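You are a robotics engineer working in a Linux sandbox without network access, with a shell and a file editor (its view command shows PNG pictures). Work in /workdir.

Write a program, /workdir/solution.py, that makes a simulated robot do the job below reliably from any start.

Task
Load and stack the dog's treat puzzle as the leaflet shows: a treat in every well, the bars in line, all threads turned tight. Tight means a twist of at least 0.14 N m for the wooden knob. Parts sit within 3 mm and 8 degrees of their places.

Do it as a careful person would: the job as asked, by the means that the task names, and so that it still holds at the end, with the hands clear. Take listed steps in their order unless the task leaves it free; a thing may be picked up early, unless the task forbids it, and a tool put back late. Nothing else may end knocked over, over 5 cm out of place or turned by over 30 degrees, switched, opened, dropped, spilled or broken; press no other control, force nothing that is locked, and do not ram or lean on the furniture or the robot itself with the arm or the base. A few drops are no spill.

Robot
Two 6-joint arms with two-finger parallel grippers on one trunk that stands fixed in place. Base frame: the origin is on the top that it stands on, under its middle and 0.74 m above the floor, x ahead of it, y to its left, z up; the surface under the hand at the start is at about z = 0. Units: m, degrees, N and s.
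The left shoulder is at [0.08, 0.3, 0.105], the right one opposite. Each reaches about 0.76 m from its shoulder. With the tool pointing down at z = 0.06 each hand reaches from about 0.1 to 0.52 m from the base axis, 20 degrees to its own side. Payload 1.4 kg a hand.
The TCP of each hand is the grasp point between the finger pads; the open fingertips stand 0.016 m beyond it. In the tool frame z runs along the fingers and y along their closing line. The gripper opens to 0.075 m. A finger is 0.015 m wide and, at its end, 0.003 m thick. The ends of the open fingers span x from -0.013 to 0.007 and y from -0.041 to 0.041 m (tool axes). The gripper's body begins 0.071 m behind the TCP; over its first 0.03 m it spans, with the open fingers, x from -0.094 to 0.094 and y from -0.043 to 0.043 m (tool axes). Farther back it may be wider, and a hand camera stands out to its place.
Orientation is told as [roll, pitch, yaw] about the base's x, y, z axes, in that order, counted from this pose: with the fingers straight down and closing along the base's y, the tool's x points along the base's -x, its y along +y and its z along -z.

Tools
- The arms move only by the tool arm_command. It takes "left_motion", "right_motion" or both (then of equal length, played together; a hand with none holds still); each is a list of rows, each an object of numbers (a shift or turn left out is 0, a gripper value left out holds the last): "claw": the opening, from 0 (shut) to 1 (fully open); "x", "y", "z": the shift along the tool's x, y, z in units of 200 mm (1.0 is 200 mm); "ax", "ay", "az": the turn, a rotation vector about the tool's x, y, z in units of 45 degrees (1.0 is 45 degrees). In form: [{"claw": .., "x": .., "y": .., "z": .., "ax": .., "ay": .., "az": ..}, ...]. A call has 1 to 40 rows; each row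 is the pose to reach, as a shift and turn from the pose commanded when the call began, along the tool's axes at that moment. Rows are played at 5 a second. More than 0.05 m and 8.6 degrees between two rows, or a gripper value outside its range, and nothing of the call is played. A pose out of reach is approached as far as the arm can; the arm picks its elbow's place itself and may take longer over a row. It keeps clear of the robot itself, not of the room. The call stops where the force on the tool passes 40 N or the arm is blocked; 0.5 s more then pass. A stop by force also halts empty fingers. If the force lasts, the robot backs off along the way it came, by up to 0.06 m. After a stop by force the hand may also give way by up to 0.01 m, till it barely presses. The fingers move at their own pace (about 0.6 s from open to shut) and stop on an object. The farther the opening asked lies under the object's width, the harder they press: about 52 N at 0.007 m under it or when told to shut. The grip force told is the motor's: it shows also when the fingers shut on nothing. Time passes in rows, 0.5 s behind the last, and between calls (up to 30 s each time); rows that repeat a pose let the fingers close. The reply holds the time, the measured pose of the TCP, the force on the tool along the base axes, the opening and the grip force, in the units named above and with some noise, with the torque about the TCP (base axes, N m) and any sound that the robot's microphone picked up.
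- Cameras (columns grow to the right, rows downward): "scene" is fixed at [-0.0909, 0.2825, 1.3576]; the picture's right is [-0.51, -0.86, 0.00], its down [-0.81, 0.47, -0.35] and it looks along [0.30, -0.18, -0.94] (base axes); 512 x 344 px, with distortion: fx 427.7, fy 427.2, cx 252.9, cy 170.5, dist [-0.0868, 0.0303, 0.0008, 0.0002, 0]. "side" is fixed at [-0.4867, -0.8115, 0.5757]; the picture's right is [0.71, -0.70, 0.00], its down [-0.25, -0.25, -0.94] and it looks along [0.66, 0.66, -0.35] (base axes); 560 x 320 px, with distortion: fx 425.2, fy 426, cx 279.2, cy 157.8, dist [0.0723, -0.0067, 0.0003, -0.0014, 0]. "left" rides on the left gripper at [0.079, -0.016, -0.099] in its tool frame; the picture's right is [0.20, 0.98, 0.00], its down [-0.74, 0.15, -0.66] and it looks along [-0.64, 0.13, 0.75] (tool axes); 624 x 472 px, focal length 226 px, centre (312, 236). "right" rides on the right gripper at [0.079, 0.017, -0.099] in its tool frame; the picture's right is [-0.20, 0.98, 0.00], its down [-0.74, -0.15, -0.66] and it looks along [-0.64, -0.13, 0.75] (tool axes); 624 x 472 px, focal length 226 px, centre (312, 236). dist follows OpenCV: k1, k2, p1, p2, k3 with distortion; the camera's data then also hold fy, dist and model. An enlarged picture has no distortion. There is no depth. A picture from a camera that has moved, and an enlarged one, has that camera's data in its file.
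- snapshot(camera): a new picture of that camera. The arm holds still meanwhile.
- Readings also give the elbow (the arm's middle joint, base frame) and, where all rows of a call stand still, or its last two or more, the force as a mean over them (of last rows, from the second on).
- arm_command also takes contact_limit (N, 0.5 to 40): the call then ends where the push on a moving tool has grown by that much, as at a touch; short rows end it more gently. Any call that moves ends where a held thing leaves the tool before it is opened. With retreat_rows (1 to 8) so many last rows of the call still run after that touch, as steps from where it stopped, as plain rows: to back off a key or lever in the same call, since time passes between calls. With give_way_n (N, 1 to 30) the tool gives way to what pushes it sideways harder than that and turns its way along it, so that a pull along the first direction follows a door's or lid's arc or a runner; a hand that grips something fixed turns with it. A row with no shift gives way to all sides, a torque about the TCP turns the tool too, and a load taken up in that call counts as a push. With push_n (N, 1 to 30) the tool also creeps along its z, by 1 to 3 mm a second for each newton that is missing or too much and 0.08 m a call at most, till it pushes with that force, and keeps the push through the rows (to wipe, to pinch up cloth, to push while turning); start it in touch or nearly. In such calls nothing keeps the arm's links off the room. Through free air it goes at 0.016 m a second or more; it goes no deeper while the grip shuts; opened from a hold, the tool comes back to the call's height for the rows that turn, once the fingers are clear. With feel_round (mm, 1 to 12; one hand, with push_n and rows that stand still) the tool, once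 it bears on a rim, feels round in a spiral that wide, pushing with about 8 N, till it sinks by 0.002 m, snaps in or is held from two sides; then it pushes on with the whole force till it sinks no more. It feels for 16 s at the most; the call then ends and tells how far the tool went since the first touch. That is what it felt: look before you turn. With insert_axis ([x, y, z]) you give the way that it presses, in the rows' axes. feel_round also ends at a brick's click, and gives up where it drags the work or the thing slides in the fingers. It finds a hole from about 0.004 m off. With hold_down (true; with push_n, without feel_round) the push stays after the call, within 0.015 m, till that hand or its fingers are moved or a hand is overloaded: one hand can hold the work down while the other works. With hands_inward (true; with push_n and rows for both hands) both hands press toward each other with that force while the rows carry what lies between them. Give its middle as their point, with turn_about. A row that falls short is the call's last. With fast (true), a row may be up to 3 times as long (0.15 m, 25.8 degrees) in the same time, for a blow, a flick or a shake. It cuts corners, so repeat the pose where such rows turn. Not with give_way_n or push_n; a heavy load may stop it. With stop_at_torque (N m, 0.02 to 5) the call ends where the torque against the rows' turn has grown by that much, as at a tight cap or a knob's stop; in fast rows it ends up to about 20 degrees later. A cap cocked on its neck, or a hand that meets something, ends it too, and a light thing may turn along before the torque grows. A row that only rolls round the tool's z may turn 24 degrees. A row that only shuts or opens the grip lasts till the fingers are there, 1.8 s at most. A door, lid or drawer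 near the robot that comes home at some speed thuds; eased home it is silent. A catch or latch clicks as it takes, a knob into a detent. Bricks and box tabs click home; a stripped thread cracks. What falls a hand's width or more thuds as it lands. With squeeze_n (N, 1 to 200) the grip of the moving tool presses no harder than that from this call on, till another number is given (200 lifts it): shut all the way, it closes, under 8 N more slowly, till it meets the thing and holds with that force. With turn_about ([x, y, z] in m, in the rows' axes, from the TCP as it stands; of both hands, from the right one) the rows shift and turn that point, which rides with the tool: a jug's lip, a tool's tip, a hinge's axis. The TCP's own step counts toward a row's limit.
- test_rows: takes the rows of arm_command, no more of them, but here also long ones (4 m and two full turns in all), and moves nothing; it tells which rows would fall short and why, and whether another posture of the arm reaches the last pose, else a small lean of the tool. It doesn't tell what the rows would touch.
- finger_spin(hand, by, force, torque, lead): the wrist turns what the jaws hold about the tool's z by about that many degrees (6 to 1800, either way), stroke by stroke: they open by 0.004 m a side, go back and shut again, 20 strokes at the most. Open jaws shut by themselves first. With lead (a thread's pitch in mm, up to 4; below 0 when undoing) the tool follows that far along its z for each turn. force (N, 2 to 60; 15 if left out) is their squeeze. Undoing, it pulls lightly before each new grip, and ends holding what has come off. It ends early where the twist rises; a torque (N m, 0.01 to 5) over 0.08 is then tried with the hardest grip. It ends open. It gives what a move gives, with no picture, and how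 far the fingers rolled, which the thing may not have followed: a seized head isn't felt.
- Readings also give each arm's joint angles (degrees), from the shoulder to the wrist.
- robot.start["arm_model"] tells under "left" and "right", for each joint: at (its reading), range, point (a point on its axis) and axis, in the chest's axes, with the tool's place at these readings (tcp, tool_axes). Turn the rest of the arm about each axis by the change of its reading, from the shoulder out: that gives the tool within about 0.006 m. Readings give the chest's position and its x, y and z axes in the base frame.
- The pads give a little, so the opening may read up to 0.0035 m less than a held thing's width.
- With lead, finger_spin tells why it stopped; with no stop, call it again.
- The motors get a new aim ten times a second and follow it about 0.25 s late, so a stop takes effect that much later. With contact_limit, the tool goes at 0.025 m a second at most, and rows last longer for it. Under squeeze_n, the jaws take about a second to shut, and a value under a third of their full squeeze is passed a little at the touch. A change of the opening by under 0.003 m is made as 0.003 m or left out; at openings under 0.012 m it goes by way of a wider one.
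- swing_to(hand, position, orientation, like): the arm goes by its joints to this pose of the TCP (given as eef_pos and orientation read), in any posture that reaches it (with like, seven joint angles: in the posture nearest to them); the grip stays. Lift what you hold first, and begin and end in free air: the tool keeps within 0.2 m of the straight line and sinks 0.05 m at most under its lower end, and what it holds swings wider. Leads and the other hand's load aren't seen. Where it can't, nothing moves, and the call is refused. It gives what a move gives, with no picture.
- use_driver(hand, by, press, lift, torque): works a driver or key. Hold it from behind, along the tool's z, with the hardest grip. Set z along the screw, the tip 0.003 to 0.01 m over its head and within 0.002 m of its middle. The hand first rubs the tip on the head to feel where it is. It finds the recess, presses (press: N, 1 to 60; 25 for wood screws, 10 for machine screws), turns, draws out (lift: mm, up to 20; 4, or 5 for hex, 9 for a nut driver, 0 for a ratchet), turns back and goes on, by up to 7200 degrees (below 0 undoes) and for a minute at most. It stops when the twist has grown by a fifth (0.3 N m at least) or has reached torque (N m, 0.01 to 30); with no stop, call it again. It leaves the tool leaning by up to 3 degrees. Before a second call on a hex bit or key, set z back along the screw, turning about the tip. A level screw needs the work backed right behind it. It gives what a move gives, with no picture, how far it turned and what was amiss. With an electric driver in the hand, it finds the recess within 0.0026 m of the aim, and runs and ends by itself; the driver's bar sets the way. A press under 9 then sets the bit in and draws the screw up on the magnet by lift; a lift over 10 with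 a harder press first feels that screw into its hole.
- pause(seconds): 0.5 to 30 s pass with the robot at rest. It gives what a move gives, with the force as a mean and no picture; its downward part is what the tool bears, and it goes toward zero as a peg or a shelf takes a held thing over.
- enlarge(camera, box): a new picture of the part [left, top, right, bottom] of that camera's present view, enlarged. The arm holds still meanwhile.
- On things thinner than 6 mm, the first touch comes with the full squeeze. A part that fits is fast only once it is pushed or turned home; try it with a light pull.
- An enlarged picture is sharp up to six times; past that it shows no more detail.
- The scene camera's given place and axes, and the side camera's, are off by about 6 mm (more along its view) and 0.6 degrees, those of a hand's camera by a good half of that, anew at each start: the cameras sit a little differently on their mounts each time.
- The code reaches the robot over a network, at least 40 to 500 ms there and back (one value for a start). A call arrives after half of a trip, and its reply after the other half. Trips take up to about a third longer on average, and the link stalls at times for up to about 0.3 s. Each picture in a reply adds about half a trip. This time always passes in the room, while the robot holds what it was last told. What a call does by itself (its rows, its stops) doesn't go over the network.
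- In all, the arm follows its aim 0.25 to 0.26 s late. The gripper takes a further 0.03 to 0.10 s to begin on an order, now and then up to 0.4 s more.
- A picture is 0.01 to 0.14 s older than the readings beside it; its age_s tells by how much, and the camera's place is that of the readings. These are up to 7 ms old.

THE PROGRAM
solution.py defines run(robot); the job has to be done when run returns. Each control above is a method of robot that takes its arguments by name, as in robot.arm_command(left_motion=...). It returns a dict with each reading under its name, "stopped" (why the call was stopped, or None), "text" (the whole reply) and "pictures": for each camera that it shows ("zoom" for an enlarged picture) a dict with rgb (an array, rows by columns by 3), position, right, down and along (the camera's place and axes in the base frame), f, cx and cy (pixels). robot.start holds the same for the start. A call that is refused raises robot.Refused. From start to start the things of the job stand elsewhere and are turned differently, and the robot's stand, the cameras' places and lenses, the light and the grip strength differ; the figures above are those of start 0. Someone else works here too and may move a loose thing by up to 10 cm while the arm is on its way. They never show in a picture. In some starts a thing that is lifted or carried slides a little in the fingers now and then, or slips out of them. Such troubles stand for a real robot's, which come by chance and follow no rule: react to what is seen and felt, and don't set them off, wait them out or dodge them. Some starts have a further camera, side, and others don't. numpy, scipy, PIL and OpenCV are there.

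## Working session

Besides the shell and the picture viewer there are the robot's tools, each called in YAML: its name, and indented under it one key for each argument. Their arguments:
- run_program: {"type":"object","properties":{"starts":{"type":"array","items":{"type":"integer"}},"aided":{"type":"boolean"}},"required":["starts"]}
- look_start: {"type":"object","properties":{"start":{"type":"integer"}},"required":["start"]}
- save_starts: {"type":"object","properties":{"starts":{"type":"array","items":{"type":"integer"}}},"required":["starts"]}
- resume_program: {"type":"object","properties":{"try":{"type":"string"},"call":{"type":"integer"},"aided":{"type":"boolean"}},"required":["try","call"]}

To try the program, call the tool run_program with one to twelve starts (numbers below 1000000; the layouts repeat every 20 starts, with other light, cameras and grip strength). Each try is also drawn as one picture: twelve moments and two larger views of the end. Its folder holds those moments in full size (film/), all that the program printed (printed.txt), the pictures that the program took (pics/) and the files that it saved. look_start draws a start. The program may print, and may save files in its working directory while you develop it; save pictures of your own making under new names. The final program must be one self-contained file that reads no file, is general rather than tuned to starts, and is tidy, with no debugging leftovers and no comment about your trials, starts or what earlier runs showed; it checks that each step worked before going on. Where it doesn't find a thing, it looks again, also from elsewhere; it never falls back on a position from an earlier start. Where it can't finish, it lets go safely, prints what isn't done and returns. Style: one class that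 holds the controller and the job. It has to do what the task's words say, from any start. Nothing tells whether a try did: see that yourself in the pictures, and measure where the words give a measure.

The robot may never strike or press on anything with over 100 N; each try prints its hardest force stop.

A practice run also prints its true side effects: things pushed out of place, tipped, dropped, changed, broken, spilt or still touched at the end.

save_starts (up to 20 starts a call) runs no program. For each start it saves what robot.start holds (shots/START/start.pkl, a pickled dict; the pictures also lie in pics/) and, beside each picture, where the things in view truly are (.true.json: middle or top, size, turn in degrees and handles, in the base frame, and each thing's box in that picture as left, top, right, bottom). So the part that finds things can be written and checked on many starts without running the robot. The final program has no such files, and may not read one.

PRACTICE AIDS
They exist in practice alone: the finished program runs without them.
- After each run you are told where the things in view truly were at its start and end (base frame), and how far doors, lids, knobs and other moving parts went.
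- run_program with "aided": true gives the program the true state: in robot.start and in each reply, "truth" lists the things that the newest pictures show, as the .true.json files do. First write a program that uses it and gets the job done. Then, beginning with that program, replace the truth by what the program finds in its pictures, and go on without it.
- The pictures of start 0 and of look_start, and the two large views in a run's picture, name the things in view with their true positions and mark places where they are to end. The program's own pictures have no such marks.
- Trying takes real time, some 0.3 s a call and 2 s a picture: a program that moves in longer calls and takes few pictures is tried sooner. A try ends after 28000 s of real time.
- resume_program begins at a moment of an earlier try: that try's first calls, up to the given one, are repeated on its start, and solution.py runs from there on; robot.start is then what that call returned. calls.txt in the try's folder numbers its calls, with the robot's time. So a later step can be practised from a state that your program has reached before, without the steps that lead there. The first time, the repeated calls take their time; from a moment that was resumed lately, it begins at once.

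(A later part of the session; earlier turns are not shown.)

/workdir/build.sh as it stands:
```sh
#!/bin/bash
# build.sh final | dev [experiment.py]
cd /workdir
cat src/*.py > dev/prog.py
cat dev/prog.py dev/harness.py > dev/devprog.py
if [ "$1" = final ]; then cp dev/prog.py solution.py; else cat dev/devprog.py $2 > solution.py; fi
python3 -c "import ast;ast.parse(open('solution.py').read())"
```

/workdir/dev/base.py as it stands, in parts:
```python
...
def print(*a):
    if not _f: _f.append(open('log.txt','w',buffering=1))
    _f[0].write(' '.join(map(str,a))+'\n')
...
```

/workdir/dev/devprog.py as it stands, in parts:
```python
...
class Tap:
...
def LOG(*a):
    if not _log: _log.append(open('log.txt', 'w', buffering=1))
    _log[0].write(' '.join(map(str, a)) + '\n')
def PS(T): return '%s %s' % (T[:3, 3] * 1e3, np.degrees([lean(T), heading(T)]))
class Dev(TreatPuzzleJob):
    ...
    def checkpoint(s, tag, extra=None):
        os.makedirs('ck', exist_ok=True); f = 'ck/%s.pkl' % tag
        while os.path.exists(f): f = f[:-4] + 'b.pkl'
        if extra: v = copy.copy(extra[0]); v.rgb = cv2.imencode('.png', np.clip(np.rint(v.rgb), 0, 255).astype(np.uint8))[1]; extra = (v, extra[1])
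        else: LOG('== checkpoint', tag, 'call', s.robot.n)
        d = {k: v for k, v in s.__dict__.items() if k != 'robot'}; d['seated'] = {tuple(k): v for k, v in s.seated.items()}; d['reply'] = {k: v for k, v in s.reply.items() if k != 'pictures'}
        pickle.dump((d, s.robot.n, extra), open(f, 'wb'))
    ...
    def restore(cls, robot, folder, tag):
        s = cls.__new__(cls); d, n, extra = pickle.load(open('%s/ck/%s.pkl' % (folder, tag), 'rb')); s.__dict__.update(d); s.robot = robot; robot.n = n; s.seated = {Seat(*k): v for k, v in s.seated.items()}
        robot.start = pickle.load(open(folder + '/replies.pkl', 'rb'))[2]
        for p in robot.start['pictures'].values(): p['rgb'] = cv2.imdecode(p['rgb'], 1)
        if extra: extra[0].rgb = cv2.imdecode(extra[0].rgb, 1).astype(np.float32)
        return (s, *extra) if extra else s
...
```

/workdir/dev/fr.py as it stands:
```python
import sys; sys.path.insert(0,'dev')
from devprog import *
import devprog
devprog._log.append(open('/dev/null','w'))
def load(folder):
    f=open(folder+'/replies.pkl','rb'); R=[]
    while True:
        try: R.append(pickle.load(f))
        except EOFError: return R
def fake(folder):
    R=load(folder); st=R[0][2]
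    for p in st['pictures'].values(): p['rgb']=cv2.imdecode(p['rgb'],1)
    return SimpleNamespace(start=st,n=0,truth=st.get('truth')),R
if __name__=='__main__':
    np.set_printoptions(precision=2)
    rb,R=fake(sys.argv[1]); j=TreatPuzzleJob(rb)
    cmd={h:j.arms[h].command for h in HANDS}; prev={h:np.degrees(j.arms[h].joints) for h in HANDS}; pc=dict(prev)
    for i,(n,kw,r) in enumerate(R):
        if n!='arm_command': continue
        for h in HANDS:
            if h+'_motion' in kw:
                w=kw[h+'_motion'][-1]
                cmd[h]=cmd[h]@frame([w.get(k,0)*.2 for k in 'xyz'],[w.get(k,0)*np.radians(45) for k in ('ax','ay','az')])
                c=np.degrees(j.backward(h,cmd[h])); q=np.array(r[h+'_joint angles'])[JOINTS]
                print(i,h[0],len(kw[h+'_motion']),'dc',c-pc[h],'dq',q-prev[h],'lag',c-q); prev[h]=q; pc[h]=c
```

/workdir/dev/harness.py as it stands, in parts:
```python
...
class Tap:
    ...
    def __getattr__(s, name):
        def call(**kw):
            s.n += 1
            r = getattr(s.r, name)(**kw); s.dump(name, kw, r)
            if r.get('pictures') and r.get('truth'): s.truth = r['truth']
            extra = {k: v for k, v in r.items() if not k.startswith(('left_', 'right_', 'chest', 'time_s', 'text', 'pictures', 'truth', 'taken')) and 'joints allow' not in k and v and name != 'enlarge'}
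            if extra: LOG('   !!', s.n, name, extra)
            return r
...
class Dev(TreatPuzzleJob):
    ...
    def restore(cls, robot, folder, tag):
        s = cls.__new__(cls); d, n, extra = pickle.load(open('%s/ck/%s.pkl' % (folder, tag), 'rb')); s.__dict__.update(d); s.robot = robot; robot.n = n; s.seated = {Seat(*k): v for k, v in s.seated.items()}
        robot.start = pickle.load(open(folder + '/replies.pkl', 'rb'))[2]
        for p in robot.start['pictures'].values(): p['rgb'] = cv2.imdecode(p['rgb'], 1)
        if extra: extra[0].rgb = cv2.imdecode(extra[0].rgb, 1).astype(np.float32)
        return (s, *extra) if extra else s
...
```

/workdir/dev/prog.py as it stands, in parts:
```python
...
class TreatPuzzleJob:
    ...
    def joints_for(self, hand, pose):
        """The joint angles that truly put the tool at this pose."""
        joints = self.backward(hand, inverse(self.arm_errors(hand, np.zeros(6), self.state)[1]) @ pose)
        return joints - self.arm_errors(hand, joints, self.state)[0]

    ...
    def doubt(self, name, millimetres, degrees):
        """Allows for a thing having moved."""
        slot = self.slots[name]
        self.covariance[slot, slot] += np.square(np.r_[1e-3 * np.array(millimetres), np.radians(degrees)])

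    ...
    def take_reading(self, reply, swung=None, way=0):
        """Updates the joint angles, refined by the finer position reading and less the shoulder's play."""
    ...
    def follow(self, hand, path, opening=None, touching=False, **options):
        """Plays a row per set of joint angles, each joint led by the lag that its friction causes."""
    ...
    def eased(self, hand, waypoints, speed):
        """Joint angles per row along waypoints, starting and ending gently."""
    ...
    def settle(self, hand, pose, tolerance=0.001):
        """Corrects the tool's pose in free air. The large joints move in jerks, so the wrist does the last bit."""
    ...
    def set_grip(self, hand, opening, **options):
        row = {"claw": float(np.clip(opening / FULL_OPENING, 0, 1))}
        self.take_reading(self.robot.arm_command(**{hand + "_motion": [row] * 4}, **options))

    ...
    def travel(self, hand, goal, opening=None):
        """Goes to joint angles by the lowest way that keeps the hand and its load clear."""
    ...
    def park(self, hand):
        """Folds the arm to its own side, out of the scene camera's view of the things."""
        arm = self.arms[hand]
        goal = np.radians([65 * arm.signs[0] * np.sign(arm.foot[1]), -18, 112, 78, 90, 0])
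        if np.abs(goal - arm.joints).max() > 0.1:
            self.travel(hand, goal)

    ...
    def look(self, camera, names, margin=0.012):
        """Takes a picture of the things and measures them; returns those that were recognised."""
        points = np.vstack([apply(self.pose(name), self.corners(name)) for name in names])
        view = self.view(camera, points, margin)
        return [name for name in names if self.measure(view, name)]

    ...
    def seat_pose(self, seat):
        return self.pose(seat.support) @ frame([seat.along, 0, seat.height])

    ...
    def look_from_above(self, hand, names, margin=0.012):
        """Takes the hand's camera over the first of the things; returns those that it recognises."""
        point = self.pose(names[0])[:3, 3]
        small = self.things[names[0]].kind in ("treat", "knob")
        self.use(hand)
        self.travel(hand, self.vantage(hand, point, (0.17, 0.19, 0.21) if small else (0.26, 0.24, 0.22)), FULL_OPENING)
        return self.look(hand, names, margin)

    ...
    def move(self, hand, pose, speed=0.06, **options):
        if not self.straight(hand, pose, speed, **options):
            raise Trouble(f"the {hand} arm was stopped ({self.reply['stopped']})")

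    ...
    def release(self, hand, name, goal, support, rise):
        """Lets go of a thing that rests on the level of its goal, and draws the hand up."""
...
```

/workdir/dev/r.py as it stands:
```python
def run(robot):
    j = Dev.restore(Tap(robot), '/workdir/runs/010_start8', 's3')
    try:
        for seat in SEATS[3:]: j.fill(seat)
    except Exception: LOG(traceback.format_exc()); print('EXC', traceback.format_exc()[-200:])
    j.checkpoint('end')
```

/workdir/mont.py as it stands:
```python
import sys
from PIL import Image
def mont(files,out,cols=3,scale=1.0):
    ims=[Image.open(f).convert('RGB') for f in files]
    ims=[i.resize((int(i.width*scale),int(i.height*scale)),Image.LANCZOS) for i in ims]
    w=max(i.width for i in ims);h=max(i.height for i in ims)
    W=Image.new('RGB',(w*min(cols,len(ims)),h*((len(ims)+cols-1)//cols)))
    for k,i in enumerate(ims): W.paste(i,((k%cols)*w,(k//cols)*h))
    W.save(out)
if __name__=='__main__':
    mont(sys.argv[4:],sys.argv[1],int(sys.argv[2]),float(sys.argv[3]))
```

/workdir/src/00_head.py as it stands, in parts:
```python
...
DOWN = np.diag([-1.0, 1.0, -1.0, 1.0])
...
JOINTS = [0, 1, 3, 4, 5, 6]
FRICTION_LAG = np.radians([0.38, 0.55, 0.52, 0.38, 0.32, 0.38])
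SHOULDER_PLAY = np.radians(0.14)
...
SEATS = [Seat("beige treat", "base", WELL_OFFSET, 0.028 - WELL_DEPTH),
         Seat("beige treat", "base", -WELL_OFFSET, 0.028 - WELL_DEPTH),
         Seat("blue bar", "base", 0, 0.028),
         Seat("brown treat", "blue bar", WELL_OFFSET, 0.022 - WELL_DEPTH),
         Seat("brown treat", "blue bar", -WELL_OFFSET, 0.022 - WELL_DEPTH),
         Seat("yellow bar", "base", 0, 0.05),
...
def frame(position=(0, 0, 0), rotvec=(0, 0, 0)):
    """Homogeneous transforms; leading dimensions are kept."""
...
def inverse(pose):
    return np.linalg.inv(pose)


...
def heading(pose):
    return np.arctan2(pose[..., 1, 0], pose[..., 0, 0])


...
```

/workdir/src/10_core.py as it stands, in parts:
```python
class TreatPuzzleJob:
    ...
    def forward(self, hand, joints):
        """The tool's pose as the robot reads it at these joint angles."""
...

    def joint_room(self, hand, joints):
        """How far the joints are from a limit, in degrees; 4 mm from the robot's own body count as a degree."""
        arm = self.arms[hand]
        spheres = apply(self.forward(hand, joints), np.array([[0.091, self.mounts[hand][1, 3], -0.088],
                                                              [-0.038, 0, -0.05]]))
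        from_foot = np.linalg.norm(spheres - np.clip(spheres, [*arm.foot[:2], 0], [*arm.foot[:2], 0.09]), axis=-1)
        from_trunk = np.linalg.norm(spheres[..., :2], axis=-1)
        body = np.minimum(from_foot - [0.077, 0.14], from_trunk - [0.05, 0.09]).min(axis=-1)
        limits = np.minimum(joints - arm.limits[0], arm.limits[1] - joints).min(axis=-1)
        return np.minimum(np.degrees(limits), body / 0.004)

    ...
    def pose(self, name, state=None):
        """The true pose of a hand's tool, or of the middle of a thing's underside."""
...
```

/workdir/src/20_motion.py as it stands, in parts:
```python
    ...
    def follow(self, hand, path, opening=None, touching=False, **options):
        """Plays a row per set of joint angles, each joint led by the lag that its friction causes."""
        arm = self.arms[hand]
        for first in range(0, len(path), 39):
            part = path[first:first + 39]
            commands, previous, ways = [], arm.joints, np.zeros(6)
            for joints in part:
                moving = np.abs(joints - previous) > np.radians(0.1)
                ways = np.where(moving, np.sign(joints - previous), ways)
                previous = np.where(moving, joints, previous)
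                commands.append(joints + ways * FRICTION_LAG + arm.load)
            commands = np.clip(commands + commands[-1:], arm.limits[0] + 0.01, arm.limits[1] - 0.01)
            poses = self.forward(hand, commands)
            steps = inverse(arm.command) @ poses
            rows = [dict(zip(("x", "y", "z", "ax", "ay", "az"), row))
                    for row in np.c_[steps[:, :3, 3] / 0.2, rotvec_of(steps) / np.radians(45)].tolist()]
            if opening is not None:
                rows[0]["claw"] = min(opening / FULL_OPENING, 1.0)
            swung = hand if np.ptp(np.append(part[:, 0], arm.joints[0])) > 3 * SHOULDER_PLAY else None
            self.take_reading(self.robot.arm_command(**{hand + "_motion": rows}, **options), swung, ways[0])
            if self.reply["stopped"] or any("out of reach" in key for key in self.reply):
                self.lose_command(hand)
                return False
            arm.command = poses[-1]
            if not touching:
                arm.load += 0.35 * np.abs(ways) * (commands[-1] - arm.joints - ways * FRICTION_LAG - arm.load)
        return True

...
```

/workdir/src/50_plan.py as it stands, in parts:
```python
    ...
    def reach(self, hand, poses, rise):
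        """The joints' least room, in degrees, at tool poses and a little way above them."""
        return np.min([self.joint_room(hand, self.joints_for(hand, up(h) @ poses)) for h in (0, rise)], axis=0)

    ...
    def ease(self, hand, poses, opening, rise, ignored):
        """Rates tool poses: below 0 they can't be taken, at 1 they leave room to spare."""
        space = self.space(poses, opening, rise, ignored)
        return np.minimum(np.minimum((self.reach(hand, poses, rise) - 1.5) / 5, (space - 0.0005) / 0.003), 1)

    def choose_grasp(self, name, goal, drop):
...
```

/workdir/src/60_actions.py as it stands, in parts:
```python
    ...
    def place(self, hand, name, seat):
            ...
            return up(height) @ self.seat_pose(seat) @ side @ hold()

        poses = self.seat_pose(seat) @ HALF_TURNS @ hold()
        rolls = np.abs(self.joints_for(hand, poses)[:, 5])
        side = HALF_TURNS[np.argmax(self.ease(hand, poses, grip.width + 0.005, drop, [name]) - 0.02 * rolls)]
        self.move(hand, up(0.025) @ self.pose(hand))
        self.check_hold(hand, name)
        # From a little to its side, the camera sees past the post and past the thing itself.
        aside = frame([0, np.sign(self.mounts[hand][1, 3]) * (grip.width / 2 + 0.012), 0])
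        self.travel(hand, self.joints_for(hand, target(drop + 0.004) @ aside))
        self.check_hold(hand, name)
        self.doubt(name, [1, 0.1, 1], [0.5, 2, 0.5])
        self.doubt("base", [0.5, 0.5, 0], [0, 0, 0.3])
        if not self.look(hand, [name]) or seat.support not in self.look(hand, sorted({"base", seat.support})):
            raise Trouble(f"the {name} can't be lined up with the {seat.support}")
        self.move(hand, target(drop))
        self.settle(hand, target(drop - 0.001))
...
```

```bash
cd /workdir && python3 - <<'EOF'
p='src/00_head.py'; s=open(p).read()
s=s.replace("FRICTION_LAG = np.radians([0.38, 0.55, 0.52, 0.38, 0.32, 0.38])","FRICTION_LAG = np.radians([0.38, 0, 0.55, 0.38, 0.3, 0.3])\nLAG_PER_METRE_OF_REACH = np.radians([0, 1.8, 0, 0, 0, 0])\nLEAST_ELBOW_BEND = np.radians(36)")
open(p,'w').write(s)
p='src/10_core.py'; s=open(p).read()
s=s.replace("        return np.minimum(np.degrees(limits), body / 0.004)","        return np.minimum(np.degrees(np.minimum(limits, joints[..., 2] - LEAST_ELBOW_BEND)), body / 0.004)")
s=s.replace('''    def joint_room(self''','''    def stretch(self, hand, pose):
        return np.linalg.norm(pose[..., :2, 3] - self.arms[hand].foot[:2], axis=-1)

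    def joint_room(self''')
open(p,'w').write(s)
p='src/20_motion.py'; s=open(p).read()
s=s.replace("            commands, previous, ways =","            lag = FRICTION_LAG + LAG_PER_METRE_OF_REACH * self.stretch(hand, self.forward(hand, part[-1]))\n            commands, previous, ways =").replace("ways * FRICTION_LAG","ways * lag")
open(p,'w').write(s)
p='src/50_plan.py'; s=open(p).read()
s=s.replace('''        return np.minimum(np.minimum((self.reach(hand, poses, rise) - 1.5) / 5, (space - 0.0005) / 0.003), 1)
''','''        return np.min([(self.reach(hand, poses, rise) - 1.5) / 5, (space - 0.0005) / 0.003,
                       np.minimum((0.58 - self.stretch(hand, poses)) / 0.15, 1)], axis=0)
''')
open(p,'w').write(s)
p='src/60_actions.py'; s=open(p).read()
s=s.replace("(grip.width / 2 + 0.012)","(grip.width + 0.003)")
open(p,'w').write(s)
EOF
sed -i "s/010_start8', 's3'/012_start8', 's7'/; s/SEATS\[3:\]/SEATS[7:]/" dev/r.py
python3 - <<'EOF'
p='/workdir/dev/harness.py'; s=open(p).read()
s=s.replace("        robot.start = pickle.load(open(folder + '/replies.pkl', 'rb'))[2]\n","        s.origin = getattr(s, 'origin', None) or ('/workdir/runs/010_start8' if '012_' in folder else os.path.abspath(folder))\n        robot.start = pickle.load(open(s.origin + '/replies.pkl', 'rb'))[2]\n")
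open(p,'w').write(s)
EOF
./build.sh dev dev/r.py; sed -n '84,86p;167p' runs/012_start8/calls.txt
```

```text
84 159.8 s enlarge
85 166.2 s arm_command
86 172.7 s arm_command
167 335.5 s enlarge
```

resume_program:
  try: "012_start8"
  call: 167
  aided: true

```text
start 8: the program ran to its end; ended at 451 s after 57 calls; force stops 1, the hardest at 40 N; side effects: dp knob is still touched; picture: runs/013_start8/film.png
truly, at the start (base frame, m): treat puzzle base middle [0.227, 0.084, 0.049], turned -1.0 degrees; beige dog treat middle [0.343, -0.171, 0.011], turned -122.0 degrees; beige dog treat middle [0.305, -0.343, 0.007], turned 146.0 degrees; blue treat bar middle [0.28, 0.33, 0.015], turned -90.0 degrees; brown dog treat middle [0.3, -0.241, 0.011], turned 88.0 degrees; brown dog treat middle [0.245, -0.248, 0.011], turned 16.0 degrees; yellow treat bar middle [0.365, 0.33, 0.015], turned -90.0 degrees; green dog treat middle [0.248, -0.179, 0.011], turned -95.0 degrees; green dog treat middle [0.194, -0.245, 0.011], turned -60.0 degrees; red cover bar middle [0.195, 0.33, 0.011], turned -90.0 degrees; wooden knob middle [0.352, -0.225, 0.02], turned 90.0 degrees; puzzle parts tray middle [0.28, 0.33, 0.007], turned -90.0 degrees; dog treat tray middle [0.27, -0.225, 0.007], turned -90.0 degrees; leaflet middle [0.541, 0.034, 0.133], turned -90.0 degrees
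truly, at the end (base frame, m): treat puzzle base middle [0.227, 0.084, 0.049], turned -1.0 degrees; blue treat bar middle [0.226, 0.084, 0.039], turned 179.0 degrees; brown dog treat middle [0.159, 0.086, 0.04], turned 0.0 degrees; brown dog treat middle [0.293, 0.085, 0.04], turned -1.0 degrees; yellow treat bar middle [0.227, 0.084, 0.061], turned 179.0 degrees; green dog treat middle [0.162, 0.084, 0.062], turned 177.0 degrees; green dog treat middle [0.293, 0.083, 0.062], turned -1.0 degrees; red cover bar middle [0.226, 0.084, 0.079], turned 179.0 degrees; wooden knob middle [0.226, 0.084, 0.119], turned 5.0 degrees; puzzle parts tray middle [0.28, 0.33, 0.007], turned -90.0 degrees; leaflet middle [0.541, 0.034, 0.133], turned -90.0 degrees; dog treat tray middle [0.27, -0.225, 0.007], turned -90.0 degrees
```

```bash
cd /workdir && ./L 013 "see|TROUB|!!|grip|==|grasp" | cut -c1-135; ./L 013 mv | tail -4
```

```text
== checkpoint s7 call 167
 grasp green treat 8 ease 0.07 right tilt 10 0.032
 grasp green treat 8 ease 0.07 right tilt 10 0.032
 !! 168 arm_command {'stops so far': '1, the hardest at 40 N'}
 see 169 r green treat 8 86 q=0.94 [193.8 -244.8 4. ] [0. -60.4] moved [0.8 0.9 -0. ] vs truth [-0.2 0.2 -0.5] yaw -0.4 tilt 0
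 !! 170 arm_command {'stops so far': '1, the hardest at 40 N'}
 !! 171 arm_command {'stops so far': '1, the hardest at 40 N'}
 !! 172 arm_command {'stops so far': '1, the hardest at 40 N'}
 !! 173 arm_command {'stops so far': '1, the hardest at 40 N'}
 grip 173 r 0 -> 0.0172 15.8
 !! 174 arm_command {'stops so far': '1, the hardest at 40 N'}
 !! 175 arm_command {'stops so far': '1, the hardest at 40 N'}
 see 176 r green treat 8 58 q=0.96 [301.9 103.5 81.7] [2.2 -1. ] moved [2.1 -0.4 -0.1] vs truth [0.7 0.5 -1.8] yaw -0.0 tilt 1
 see 177 r base 97 q=0.78 [225.3 84.3 -0. ] [0.1 -1.1] moved [-1.2 0.3 -0.2] vs truth [-1.7 0.3 0.5] yaw -0.1 tilt 0
 see 177 r yellow bar 108 q=0.56 [225.2 83.4 50. ] [0. 178.7] moved [0.1 -0.3 0.2] vs truth [-1.8 -0.6 0. ] yaw -0.3 tilt 0
 !! 178 arm_command {'stops so far': '1, the hardest at 40 N'}
 !! 179 arm_command {'stops so far': '1, the hardest at 40 N'}
 !! 180 arm_command {'stops so far': '1, the hardest at 40 N'}
 !! 181 arm_command {'stops so far': '1, the hardest at 40 N'}
 !! 182 arm_command {'stops so far': '1, the hardest at 40 N'}
 !! 183 arm_command {'stops so far': '1, the hardest at 40 N'}
 !! 184 arm_command {'stops so far': '1, the hardest at 40 N'}
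 !! 185 arm_command {'stops so far': '1, the hardest at 40 N'}
 !! 186 arm_command {'stops so far': '1, the hardest at 40 N'}
 grip 186 r 0.0229 -> 0.0231 0.1
 !! 187 arm_command {'stops so far': '1, the hardest at 40 N'}
 !! 188 arm_command {'stops so far': '1, the hardest at 40 N'}
 see 189 r green treat 8 82 q=0.76 [292.9 84. 55. ] [0. -1.2] moved [-1.7 1. 0. ] vs truth [-0.1 1. -0.5] yaw -0.2 tilt 0
 see 189 r yellow bar 192 q=0.99 [225.4 83.7 50. ] [0.1 178.8] moved [1.5 0.8 0.1] vs truth [-1.6 -0.3 0. ] yaw -0.2 tilt 0
== checkpoint s8 call 189
 grasp red bar ease 0.10 left tilt 0 0.072
 grasp red bar ease 0.10 left tilt 0 0.072
 !! 190 arm_command {'stops so far': '1, the hardest at 40 N'}
 !! 191 arm_command {'stops so far': '1, the hardest at 40 N'}
 see 192 l red bar 100 q=0.99 [194.8 329.2 4. ] [0. -90.1] moved [1.2 -1.2 0.2] vs truth [-0.2 -0.8 -0. ] yaw -0.1 tilt 0
 !! 193 arm_command {'stops so far': '1, the hardest at 40 N'}
 !! 194 arm_command {'stops so far': '1, the hardest at 40 N'}
 !! 195 arm_command {'stops so far': '1, the hardest at 40 N'}
 !! 196 arm_command {'stops so far': '1, the hardest at 40 N'}
 !! 197 arm_command {'stops so far': '1, the hardest at 40 N'}
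 !! 198 arm_command {'stops so far': '1, the hardest at 40 N'}
 grip 198 l 0 -> 0.0557 54.0
 !! 199 arm_command {'stops so far': '1, the hardest at 40 N'}
 !! 200 arm_command {'stops so far': '1, the hardest at 40 N'}
 see 201 l red bar 71 q=0.95 [222.9 22. 108.8] [1.4 178.6] moved [0. -0.1 0.2] vs truth [-0. -0.9 1.8] yaw 0.6 tilt 0
 see 202 l base 86 q=0.57 [226. 84. -0.] [0.1 -0.8] moved [1.3 0.3 0.1] vs truth [-1. -0. 0.5] yaw 0.2 tilt 0
 !! 203 arm_command {'stops so far': '1, the hardest at 40 N'}
 !! 204 arm_command {'stops so far': '1, the hardest at 40 N'}
 !! 205 arm_command {'stops so far': '1, the hardest at 40 N'}
 !! 206 arm_command {'stops so far': '1, the hardest at 40 N'}
 !! 207 arm_command {'stops so far': '1, the hardest at 40 N'}
 grip 207 l 0.0717 -> 0.0715 0.0
 !! 208 arm_command {'stops so far': '1, the hardest at 40 N'}
 !! 209 arm_command {'stops so far': '1, the hardest at 40 N'}
 see 210 l red bar 138 q=0.93 [225.4 83.7 72. ] [0.2 179.2] moved [-0.4 0.9 0.1] vs truth [-0.6 -0.3 0. ] yaw 0.2 tilt 0
 see 210 l base 142 q=0.70 [225.8 84. -0. ] [0.1 -1. ] moved [-0.3 -0.1 0.1] vs truth [-1.2 -0.1 0.5] yaw 0.0 tilt 0
== checkpoint s9 call 210
 grasp knob ease 0.92 right tilt 20 0.046
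 grasp knob ease 0.92 right tilt 20 0.046
 !! 211 arm_command {'stops so far': '1, the hardest at 40 N'}
 !! 212 arm_command {'stops so far': '1, the hardest at 40 N'}
 see 213 r knob 66 q=0.59 [351.9 -225.5 3.9] [0. 90.5] moved [0.9 -0.4 -0.2] vs truth [-0.1 -0.5 -0.1] yaw 0.5 tilt 0
 !! 214 arm_command {'stops so far': '1, the hardest at 40 N'}
 !! 215 arm_command {'stops so far': '1, the hardest at 40 N'}
 !! 216 arm_command {'stops so far': '1, the hardest at 40 N'}
 !! 217 arm_command {'stops so far': '1, the hardest at 40 N'}
 !! 218 arm_command {'stops so far': '1, the hardest at 40 N'}
 grip 218 r 0 -> 0.035 25.8
 !! 219 arm_command {'stops so far': '1, the hardest at 40 N'}
 !! 220 arm_command {'stops so far': '1, the hardest at 40 N'}
 mv 219 r 5 [351.3 -230.5 52. ] err [-0.7 -0. 0.4] [-0.1 0.2 0. ] F [0.0, -0.4, -2.0] op 0.035
 mv 220 r 25 [221.6 122. 131.8] err [-1.3 2.3 -3.2] [-0.5 0.1 0.2] F [2.0, 5.3, 1.5] op 0.0348
 mv 223 r 6 [219.5 85.1 128.3] err [-1.3 1.9 -2.4] [-0.2 -0.3 0.1] F [1.5, 4.7, 1.5] op 0.0348
 mv 224 r 1 [219.5 85. 126. ] err [-0.1 -0.8 -0. ] [-0.2 0. -0. ] F [-0.9, -4.6, -2.9] op 0.0348
```

```bash
cd /workdir && export OMP_NUM_THREADS=1 && sed -i "s/'truth', 'taken'))/'truth', 'taken', 'stops so far'))/" dev/harness.py && python3 - <<'EOF'
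import sys; sys.path.insert(0,'dev')
from fr import *
R=load('runs/013_start8'); print(R[0][2]['text'][:300]); print('----'); print(R[1][2]['text'][:1200])
EOF
./L 013 "mv 168"; grep -v -E "(arm_command|enlarge|snapshot)$" runs/013_start8/calls.txt; diff <(head -167 runs/013_start8/calls.txt) <(head -167 runs/012_start8/calls.txt) | head -4; sed -n '84p;100p;120p;140p;160p;164,168p' runs/013_start8/calls.txt | tr '\n' ';'; echo; sed -n '84p;100p;120p;140p;160p;164,168p' runs/012_start8/calls.txt | tr '\n' ';'
```

```text
2.55 times; it has an f, cx and cy of its own
----
time_s: 340.4
left_eef_pos: [0.1353, 0.4599, 0.1561]
left_orientation: [0.7, -8.0, 64.6]
left_force: [1.6, 1.0, 1.2]
left_torque: [0.0, 0.07, -0.01]
left_opening: 0.0746
left_grip_force: 0.1
left_joint angles: [-64.2, -18.0, 0.0, 111.7, 78.3, 90.7, 0.4]
left_elbow: [0.0329, 0.245, 0.356]
right_eef_pos: [0.1919, -0.2423, 0.0609]
right_orientation: [1.3, -8.6, -62.2]
right_force: [2.1, 1.1, 1.7]
right_torque: [0.0, 0.07, 0.02]
right_opening: 0.0319
right_grip_force: 0.1
right_joint angles: [16.0, -29.9, 0.0, 140.1, 66.8, 98.2, 77.9]
right_elbow: [-0.0471, -0.3309, 0.3343]
right joints allow a turn about the tool's z of: [30.0, -80.0]
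chest position: [0.0001, 0.0002, 0.1049]
chest axes: [[1.0, 0.0, 0.0], [0.0, 1.0, 0.0], [0.0, 0.0, 1.0]]
stops so far: 1, the hardest at 40 N
 mv 168 r 25 [193.3 -245.7 55.5] err [-1.2 1.3 3.9] [-0.1 -0.1 -0. ] F [2.1, 1.1, 1.7] op 0.0319
92,97c92,97
< 92 188.1 s arm_command
< 93 188.2 s enlarge
< 94 188.6 s enlarge
84 159.8 s enlarge;100 198.4 s arm_command;120 235.5 s arm_command;140 273.0 s enlarge;160 320.2 s arm_command;164 326.2 s arm_command;165 328.0 s arm_command;166 333.7 s arm_command;167 333.9 s enlarge;168 340.4 s arm_command;
84 159.8 s enlarge;100 198.2 s arm_command;120 236.0 s arm_command;140 273.7 s enlarge;160 321.1 s arm_command;164 327.9 s arm_command;165 329.8 s arm_command;166 335.4 s arm_command;167 335.5 s enlarge;168 342.8 s arm_command;
```

```bash
cd /workdir && python3 - <<'EOF'
import numpy as np
a,b=[np.diff([float(l.split()[1]) for l in open('runs/%s_start8/calls.txt'%n)][:167]) for n in ('012','013')]
print([(i+2,round(x,1),round(y,1)) for i,(x,y) in enumerate(zip(a,b)) if abs(x-y)>.25])
EOF
./L 012 "mv 1(4[1-7]|5[5-9]|6[0-6]) |grasp green treat 7"; cat runs/013_start8/printed.txt | head
```

```text
[(96, np.float64(1.8), np.float64(1.2)), (98, np.float64(2.0), np.float64(2.3)), (102, np.float64(1.7), np.float64(1.4)), (111, np.float64(2.5), np.float64(3.2)), (117, np.float64(1.4), np.float64(1.1)), (118, np.float64(1.3), np.float64(1.0)), (124, np.float64(1.5), np.float64(1.1)), (126, np.float64(1.6), np.float64(2.1)), (156, np.float64(6.9), np.float64(6.6)), (162, np.float64(1.7), np.float64(1.0))]
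 mv 141 l 6 [226.5 84.7 127.6] err [0.9 0.1 1.7] [-0.2 -0.2 -0.2] F [0.5, -3.4, -0.3] op 0.0557
 mv 142 l 1 [227. 85.1 127.1] err [-0.1 0.2 0.1] [-0. -0.1 0. ] F [1.3, -2.5, 1.0] op 0.0557
 mv 143 l 6 T [226.5 84.7 111.6] err [-0.7 0.3 0.7] [-0. -0. 0.] F [0.6, 0.1, 0.8] op 0.0557
 mv 144 l 8 T [226.5 84.7 70.6] err [1.1 -1. 3.1] [-0.3 -0.2 0.1] F [-0.2, -0.9, 2.0] op 0.0557
 mv 146 l 7 [227.5 83.8 127.8] err [0.9 2.1 -0.2] [0.2 0.1 -0.2] F [-1.0, 0.0, -1.7] op 0.0717
 mv 147 l 11 [225.1 112.7 167.6] err [0.5 0.2 -1. ] [0.2 0.3 0. ] F [-2.5, 1.3, -2.2] op 0.0748
 grasp green treat 7 ease 0.98 right tilt 20 0.032
 grasp green treat 7 ease 0.98 right tilt 20 0.032
 mv 155 r 5 [247.6 -180.9 48.2] err [-0.2 0.2 0.3] [0.1 -0.1 -0.2] F [0.2, 0.1, -1.8] op 0.0165
 mv 156 r 26 [155.8 106.2 106.1] err [-0.5 0.9 -1.9] [0. 0. 0.1] F [-0.4, 3.2, 1.4] op 0.0165
 mv 159 r 4 [157. 84.9 100.8] err [-0.5 -0.7 -1. ] [-0.4 0.2 0.1] F [-0.1, 5.7, 1.4] op 0.0165
 mv 160 r 5 [156.9 84.9 76.8] err [-0.2 -1.4 -2. ] [-0.2 0.2 -0.2] F [-0.1, 0.8, -0.7] op 0.0165
 mv 161 r 1 [157.1 85.7 76.9] err [-0.1 1.3 1.4] [0.2 -0.1 0.1] F [-0.2, -5.4, -3.3] op 0.0165
 mv 162 r 1 [156.6 85.2 76.6] err [-0. 0.2 1.3] [0. 0. 0.1] F [-0.3, -3.0, -0.1] op 0.0165
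 mv 163 r 4 T [156.8 84.9 70.8] err [-0.1 0.4 3.4] [0.1 0.1 0. ] F [-0.5, 2.9, 5.0] op 0.0165
 mv 165 r 5 [156.5 85.4 101.5] err [-0.6 -0.9 -2.4] [-0.2 0.1 -0. ] F [0.3, -0.8, -2.5] op 0.0224
 mv 166 r 23 [171.8 72.6 126.1] err [-1.4 1.4 -1. ] [-0. 0.3 -0.1] F [2.2, 5.2, 1.7] op 0.0748
```

```bash
cd /workdir && cat > dev/r.py <<'EOF'
def tk(j, tag):
    r=j.robot.snapshot(camera='side'); LOG('TRUTH',tag,[(t['name'][:6],t['centre'],t['yaw'],t['tilt']) for t in r['truth'] if t['name'] in ('wooden knob','red cover bar','treat puzzle base')])
def run(robot):
    j = Dev.restore(Tap(robot), '/workdir/runs/013_start8', 'end'); h='right'; seat=SEATS[-1]
    try:
        j.take_reading(j.robot.pause(seconds=.5)); j.doubt('knob',[2,.3,2],[1,2,1]); j.look(h,['knob']); j.look(h,['base','red bar'])
        def target(z):
            k=j.pose('knob'); return frame(j.seat_pose(seat)[:3,3]+[0,0,z],[0,0,heading(k)])@inverse(k)@j.pose(h)
        j.settle(h,target(.017),.0007); tk(j,'above')
        j.move(h,target(.007),.012,touching=True); tk(j,'down'); LOG(PS(j.pose('knob')))
        j.release(h,'knob',frame(j.pose('knob')[:3,3]),'base',.03); tk(j,'released')
        j.look_from_above('left',['knob','red bar']); j.checkpoint('k1')
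    except Exception: LOG(traceback.format_exc()); print('EXC', traceback.format_exc()[-200:])
    j.checkpoint('end')
EOF
./build.sh dev dev/r.py
```

```text
(no output)
```

resume_program:
  try: "013_start8"
  call: 224
  aided: true

```text
start 8: the program ran to its end; ended at 473 s after 14 calls; force stops 0; side effects: none; picture: runs/014_start8/film.png
truly, at the start (base frame, m): treat puzzle base middle [0.227, 0.084, 0.049], turned -1.0 degrees; beige dog treat middle [0.343, -0.171, 0.011], turned -122.0 degrees; beige dog treat middle [0.305, -0.343, 0.007], turned 146.0 degrees; blue treat bar middle [0.28, 0.33, 0.015], turned -90.0 degrees; brown dog treat middle [0.3, -0.241, 0.011], turned 88.0 degrees; brown dog treat middle [0.245, -0.248, 0.011], turned 16.0 degrees; yellow treat bar middle [0.365, 0.33, 0.015], turned -90.0 degrees; green dog treat middle [0.248, -0.179, 0.011], turned -95.0 degrees; green dog treat middle [0.194, -0.245, 0.011], turned -60.0 degrees; red cover bar middle [0.195, 0.33, 0.011], turned -90.0 degrees; wooden knob middle [0.352, -0.225, 0.02], turned 90.0 degrees; puzzle parts tray middle [0.28, 0.33, 0.007], turned -90.0 degrees; dog treat tray middle [0.27, -0.225, 0.007], turned -90.0 degrees; leaflet middle [0.541, 0.034, 0.133], turned -90.0 degrees
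truly, at the end (base frame, m): treat puzzle base middle [0.227, 0.084, 0.049], turned -1.0 degrees; blue treat bar middle [0.226, 0.084, 0.039], turned 179.0 degrees; yellow treat bar middle [0.227, 0.084, 0.061], turned 179.0 degrees; red cover bar middle [0.226, 0.084, 0.079], turned 179.0 degrees; wooden knob middle [0.227, 0.084, 0.11], turned -1.0 degrees; puzzle parts tray middle [0.28, 0.33, 0.007], turned -90.0 degrees; dog treat tray middle [0.27, -0.225, 0.007], turned -90.0 degrees; leaflet middle [0.541, 0.034, 0.133], turned -90.0 degrees
```

```bash
cd /workdir && W=190 ./L 014 .; python3 mont.py view/m.png 3 0.7 runs/013_start8/fits/{202,213,221}.jpg runs/014_start8/fits/*
```

```text
 see 226 r knob 56 q=0.79 [225.5 83.5 102.3] [2.3 -0.8] moved [-0.8 0. -0.2] vs truth [-1.1 -0.3 -0.8] yaw 0.2 tilt 2
 see 227 r base 96 q=0.90 [225.8 84.4 0. ] [0.1 -1. ] moved [-0.1 0. 0.1] vs truth [-1.1 0.3 0.5] yaw -0.0 tilt 0
 see 227 r red bar 69 q=0.82 [225.5 83.6 71.4] [0.4 179.3] moved [0.1 -0.4 -0.8] vs truth [-0.5 -0.4 -0.6] yaw 0.3 tilt 0
 mv 228 r 1 [220.9 84.8 126.7] err [-0.3 2.8 0.2] [0.3 -0.3 0. ] F [-2.1, -5.1, -2.0] op 0.035
 mv 229 r 1 [220.9 84.8 126.9] err [0.4 0.4 0.5] [0.1 -0.2 -0.1] F [0.7, -0.8, -0.5] op 0.035
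TRUTH above [('treat ', [0.227, 0.084, 0.049], -1.0, 0), ('red co', [0.226, 0.084, 0.079], 179.0, 0), ('wooden', [0.227, 0.085, 0.12], -1.0, 3)]
 mv 231 r 7 T [220.9 84.9 116.6] err [-0.2 -0.1 1. ] [-0.1 0.3 -0. ] F [0.7, 2.9, 2.9] op 0.0352
TRUTH down [('treat ', [0.227, 0.084, 0.049], -1.0, 0), ('red co', [0.226, 0.084, 0.079], 179.0, 0), ('wooden', [0.227, 0.085, 0.11], -1.0, 0)]
[225.7 84. 93.9] [0.3 -0.8]
> release right knob base @ 232 t 457.4
 grip 233 r 0.0512 -> 0.051 0.0
 mv 234 r 5 [220.8 84.7 147.6] err [0.9 2.2 2.2] [0.7 -0.3 -0. ] F [-3.4, -7.5, -4.6] op 0.051
TRUTH released [('treat ', [0.227, 0.084, 0.049], -1.0, 0), ('red co', [0.226, 0.084, 0.079], 179.0, 0), ('wooden', [0.227, 0.084, 0.11], -1.0, 0)]
 mv 236 r 25 [134.1 -455.8 153.5] err [-3.9 -1.1 4.9] [-0.1 -0.2 -0.3] F [1.6, -1.5, 1.3] op 0.051
 mv 237 l 23 [237.1 95.9 166.5] err [-3.9 -1.3 1.5] [-0.1 0.7 -0.3] F [-1.2, 2.1, -0.6] op 0.0746
 see 238 l knob 72 q=0.92 [226.3 85.1 93.9] [0.1 -1. ] moved [0.9 1.5 -0.1] vs truth [-0.6 1.1 -0.1] yaw 0.0 tilt 0
 see 238 l red bar 117 q=0.93 [225.5 83.8 71.4] [0.4 179.3] moved [-0.4 0.5 0.1] vs truth [-0.5 -0.2 -0.6] yaw 0.3 tilt 0
== checkpoint k1 call 238
== checkpoint end call 238
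```

View /workdir/view/m.png

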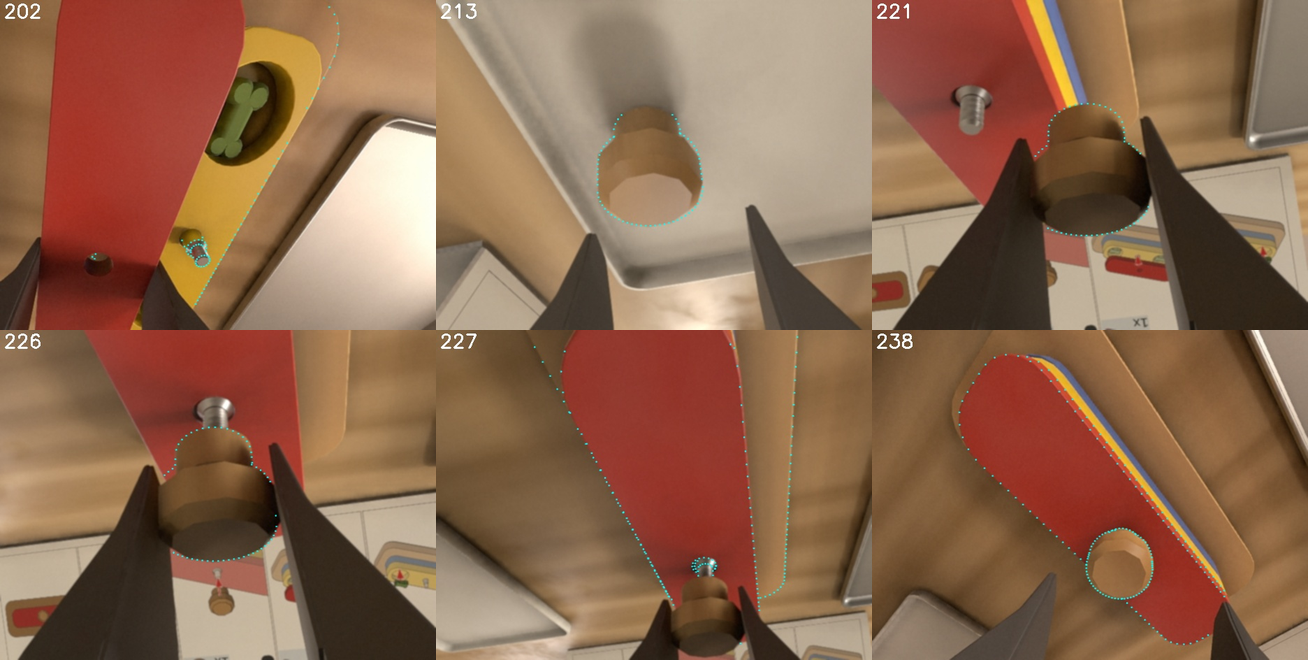

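```bash
cd /workdir && cat > dev/r.py <<'EOF'
def tk(j, tag):
    r=j.robot.snapshot(camera='side'); LOG('TRUTH',tag,[(t['name'][:6],t['centre'],t['yaw'],t['tilt']) for t in r['truth'] if t['name'] in ('wooden knob','red cover bar','treat puzzle base')])
def run(robot):
    j = Dev.restore(Tap(robot), '/workdir/runs/014_start8', 'end'); h='left'; seat=SEATS[-1]
    try:
        j.take_reading(j.robot.pause(seconds=.5)); tk(j,'start')
        p=j.pose('knob')[:3,3]; d=p-j.arms[h].foot; G=lambda z: frame(j.pose('knob')[:3,3]+[0,0,.023+z],[0,0,np.arctan2(d[1],d[0])])@DOWN
        j.travel(h,j.joints_for(h,G(.035)),.05); j.look(h,['knob']); j.move(h,G(0),.04); j.settle(h,G(0)); j.checkpoint('k2')
        for by in (180,360,360,720,720,720,360):
            r=j.robot.finger_spin(hand=h,by=by,lead=2,torque=.2); j.take_reading(r); LOG(r['time_s'],PS(j.pose(h)),r['left_joint angles'],r['left_torque'],r['left_force'],r['left_opening']); tk(j,by)
        q=j.joints_for(h,G(.005)); P=j.forward(h,q); ori=Rotation.from_matrix((P@DOWN)[:3,:3]).as_euler('xyz',degrees=True)
        j.set_grip(h,.06)
        r=j.robot.swing_to(hand=h,position=P[:3,3].tolist(),orientation=ori.tolist(),like=r['left_joint angles']); j.take_reading(r); j.arms[h].command=P; j.arms[h].load[:]=0
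        np.set_printoptions(precision=2); LOG('swing',r['time_s'],np.degrees(q-j.arms[h].joints))
        j.move(h,G(.035)); j.park(h); LOG(np.degrees(j.arms[h].load))
    except Exception: LOG(traceback.format_exc()); print('EXC', traceback.format_exc()[-200:])
    j.checkpoint('end')
EOF
./build.sh dev dev/r.py
```

```text
(no output)
```

resume_program:
  try: "014_start8"
  call: 238
  aided: true

```text
start 8: the program ran to its end; ended at 696 s after 24 calls; force stops 0; side effects: none; picture: runs/015_start8/film.png
truly, at the start (base frame, m): treat puzzle base middle [0.227, 0.084, 0.049], turned -1.0 degrees; beige dog treat middle [0.343, -0.171, 0.011], turned -122.0 degrees; beige dog treat middle [0.305, -0.343, 0.007], turned 146.0 degrees; blue treat bar middle [0.28, 0.33, 0.015], turned -90.0 degrees; brown dog treat middle [0.3, -0.241, 0.011], turned 88.0 degrees; brown dog treat middle [0.245, -0.248, 0.011], turned 16.0 degrees; yellow treat bar middle [0.365, 0.33, 0.015], turned -90.0 degrees; green dog treat middle [0.248, -0.179, 0.011], turned -95.0 degrees; green dog treat middle [0.194, -0.245, 0.011], turned -60.0 degrees; red cover bar middle [0.195, 0.33, 0.011], turned -90.0 degrees; wooden knob middle [0.352, -0.225, 0.02], turned 90.0 degrees; puzzle parts tray middle [0.28, 0.33, 0.007], turned -90.0 degrees; dog treat tray middle [0.27, -0.225, 0.007], turned -90.0 degrees; leaflet middle [0.541, 0.034, 0.133], turned -90.0 degrees
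truly, at the end (base frame, m): treat puzzle base middle [0.227, 0.084, 0.049], turned -1.0 degrees; blue treat bar middle [0.226, 0.084, 0.039], turned 179.0 degrees; yellow treat bar middle [0.227, 0.084, 0.061], turned 179.0 degrees; red cover bar middle [0.227, 0.084, 0.079], turned -178.0 degrees; wooden knob middle [0.227, 0.084, 0.11], turned -55.0 degrees; puzzle parts tray middle [0.28, 0.33, 0.007], turned -90.0 degrees; dog treat tray middle [0.27, -0.225, 0.007], turned -90.0 degrees
```

```bash
cd /workdir && W=400 ./L 015 .
```

```text
TRUTH start [('treat ', [0.227, 0.084, 0.049], -1.0, 0), ('red co', [0.226, 0.084, 0.079], 179.0, 0), ('wooden', [0.227, 0.084, 0.11], -1.0, 0)]
 mv 241 l 3 [226.6 84.9 151.9] err [-2.3 -0.5 -0.9] [-0.1 0.6 -0.1] F [1.8, -1.3, 2.7] op 0.0495
 see 242 l knob 72 q=0.85 [226.6 84.8 93.9] [0.1 -0.9] moved [0.1 -0.2 0.1] vs truth [-0.3 0.8 -0.1] yaw 0.1 tilt 0
 mv 243 l 7 [226.7 84.8 116.9] err [-1. -0.4 0.6] [-0.2 0.3 0.2] F [2.2, -1.4, 1.8] op 0.0495
 mv 244 l 1 [226.6 84.8 117.4] err [-0.9 -0.1 0.2] [0. 0.2 -0.1] F [0.9, -0.4, -0.1] op 0.0495
== checkpoint k2 call 244
 !! 245 finger_spin {'stopped': 'the arm has no room for the strokes', 'fingers rolled': 103.0, 'strokes': 5}
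512.5 [225.8 84.3 111.4] [178.7 0.4] [65.5, -5.8, 0.0, 111.7, 69.9, 92.0, -117.5] [-0.05, 0.03, 0.01] [0.2, -1.1, 0.8] 0.0341
TRUTH 180 [('treat ', [0.227, 0.084, 0.049], -1.0, 0), ('red co', [0.226, 0.084, 0.079], 179.0, 0), ('wooden', [0.227, 0.084, 0.11], -100.0, 0)]
 !! 247 finger_spin {'stopped': 'the arm has no room for the strokes', 'fingers rolled': 3.0, 'strokes': 3}
540.1 [222.5 84.6 108.1] [178. -0.5] [66.3, -5.6, 0.0, 112.3, 69.8, 92.3, -117.6] [0.2, 0.05, 0.03] [2.6, -3.6, 2.6] 0.0337
TRUTH 360 [('treat ', [0.227, 0.084, 0.049], -1.0, 0), ('red co', [0.226, 0.084, 0.079], 179.0, 0), ('wooden', [0.227, 0.084, 0.11], -100.0, 0)]
 !! 249 finger_spin {'stopped': 'the arm has no room for the strokes', 'fingers rolled': 3.0, 'strokes': 3}
567.8 [222.7 84.6 104.7] [178. -0.1] [66.2, -5.5, 0.0, 113.0, 69.0, 92.3, -117.2] [-0.06, -0.03, 0.04] [0.1, -1.3, 0.8] 0.0332
TRUTH 360 [('treat ', [0.227, 0.084, 0.049], -1.0, 0), ('red co', [0.226, 0.084, 0.079], 179.0, 0), ('wooden', [0.227, 0.084, 0.11], -101.0, 0)]
 !! 251 finger_spin {'stopped': 'the arm has no room for the strokes', 'fingers rolled': 3.0, 'strokes': 3}
594.4 [220. 84.6 105.3] [177.1 -1.8] [67.4, -5.7, 0.0, 113.2, 69.4, 93.3, -117.7] [-0.05, 0.03, 0.03] [0.3, -0.6, 2.4] 0.0332
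TRUTH 720 [('treat ', [0.227, 0.084, 0.049], -1.0, 0), ('red co', [0.226, 0.084, 0.079], 179.0, 0), ('wooden', [0.227, 0.084, 0.11], -101.0, 0)]
 !! 253 finger_spin {'stopped': 'the arm has no room for the strokes', 'fingers rolled': 3.0, 'strokes': 3}
646.8 [218.1 85.2 105.5] [175.6 -2.4] [68.4, -5.0, 0.0, 112.6, 70.4, 94.2, -117.3] [0.04, -0.02, 0.01] [-0.6, 1.3, 3.3] 0.033
TRUTH 720 [('treat ', [0.227, 0.084, 0.049], -1.0, 0), ('red co', [0.226, 0.084, 0.079], 179.0, 0), ('wooden', [0.227, 0.084, 0.11], -101.0, 0)]
 !! 255 finger_spin {'stopped': 'the grip shut on nothing', 'fingers rolled': 2.0, 'strokes': 2}
682.3 [203.6 87.2 103.6] [176. -3.9] [69.9, -6.1, 0.0, 113.6, 71.3, 92.1, -117.5] [0.02, 0.04, -0.03] [0.0, 0.5, 1.1] 0.0
TRUTH 720 [('treat ', [0.227, 0.084, 0.049], -1.0, 0), ('red co', [0.226, 0.085, 0.079], 179.0, 0), ('wooden', [0.227, 0.084, 0.11], -92.0, 0)]
 !! 257 finger_spin {'stopped': 'the jaws are shut, and hold nothing'}
684.6 [203.6 87.2 103.6] [176. -3.9] [69.9, -6.1, 0.0, 113.6, 71.3, 92.1, -117.5] [0.06, 0.04, 0.01] [0.3, 0.8, 1.4] 0.0
TRUTH 360 [('treat ', [0.227, 0.084, 0.049], -1.0, 0), ('red co', [0.226, 0.085, 0.079], 179.0, 0), ('wooden', [0.227, 0.084, 0.11], -92.0, 0)]
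 grip 259 l 0.06 -> 0.0605 0.1
swing 688.5 [-0.39 0.74 -1.02 0.5 0.15 0.62]
 mv 261 l 5 [226.65 84.77 151.86] err [-0.42 1.22 0.12] [0.12 0.01 0.02] F [-2.1, 3.3, -2.6] op 0.0605
 mv 262 l 24 [151.03 443.82 151.43] err [0.02 0.45 -0.7 ] [0.02 0.11 0.08] F [1.8, 1.9, 2.0] op 0.0605
[0. 0.04 -0.11 0.03 -0.06 -0.03]
== checkpoint end call 262
```

```bash
cd /workdir && cat > dev/r.py <<'EOF'
def tk(j, tag):
    r=j.robot.snapshot(camera='side'); LOG('TRUTH',tag,[(t['name'][:6],t['centre'][2],t['yaw'],t['tilt']) for t in r['truth'] if t['name'] in ('wooden knob','red cover bar','treat puzzle base')])
def run(robot):
    j = Dev.restore(Tap(robot), '/workdir/runs/015_start8', 'k2'); h='left'; seat=SEATS[-1]; arm=j.arms[h]
    try:
        j.take_reading(j.robot.pause(seconds=.5)); tk(j,'start')
        p=j.pose('knob')[:3,3]; d=p-arm.foot; G=lambda z,a: frame(p+[0,0,.023+z],[0,0,np.arctan2(d[1],d[0])+np.radians(a)])@DOWN
        def arc(z0,z1,a0,a1,**k): return j.follow(h,j.eased(h,j.joints_for(h,np.array([G(z,a) for z,a in zip(np.linspace(z0,z1,30),np.linspace(a0,a1,30))])),.1),**k)
        a=0; z=0
        for i in range(15):
            arc(z,z,a,100); j.set_grip(h,0,squeeze_n=12); t0=j.reply['left_torque']
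            ok=arc(z-.003,z-.004,100,-100,touching=True,stop_at_torque=.15); a=-100
            LOG('TORQUE',t0,j.reply['left_torque']); tk(j,i)
            if not ok: break
            z=j.pose(h)[2,3]-p[2]-.023; j.set_grip(h,.05)
        j.checkpoint('k3')
        for i in range(12):
            r=j.robot.arm_command(left_motion=[{'az':2/45}]*4); LOG('step',r['left_orientation'],r['left_torque'],r['left_force'])
        tk(j,'after')
    except Exception: LOG(traceback.format_exc()); print('EXC', traceback.format_exc()[-200:])
    j.checkpoint('end')
EOF
./build.sh dev dev/r.py
```

```text
(no output)
```

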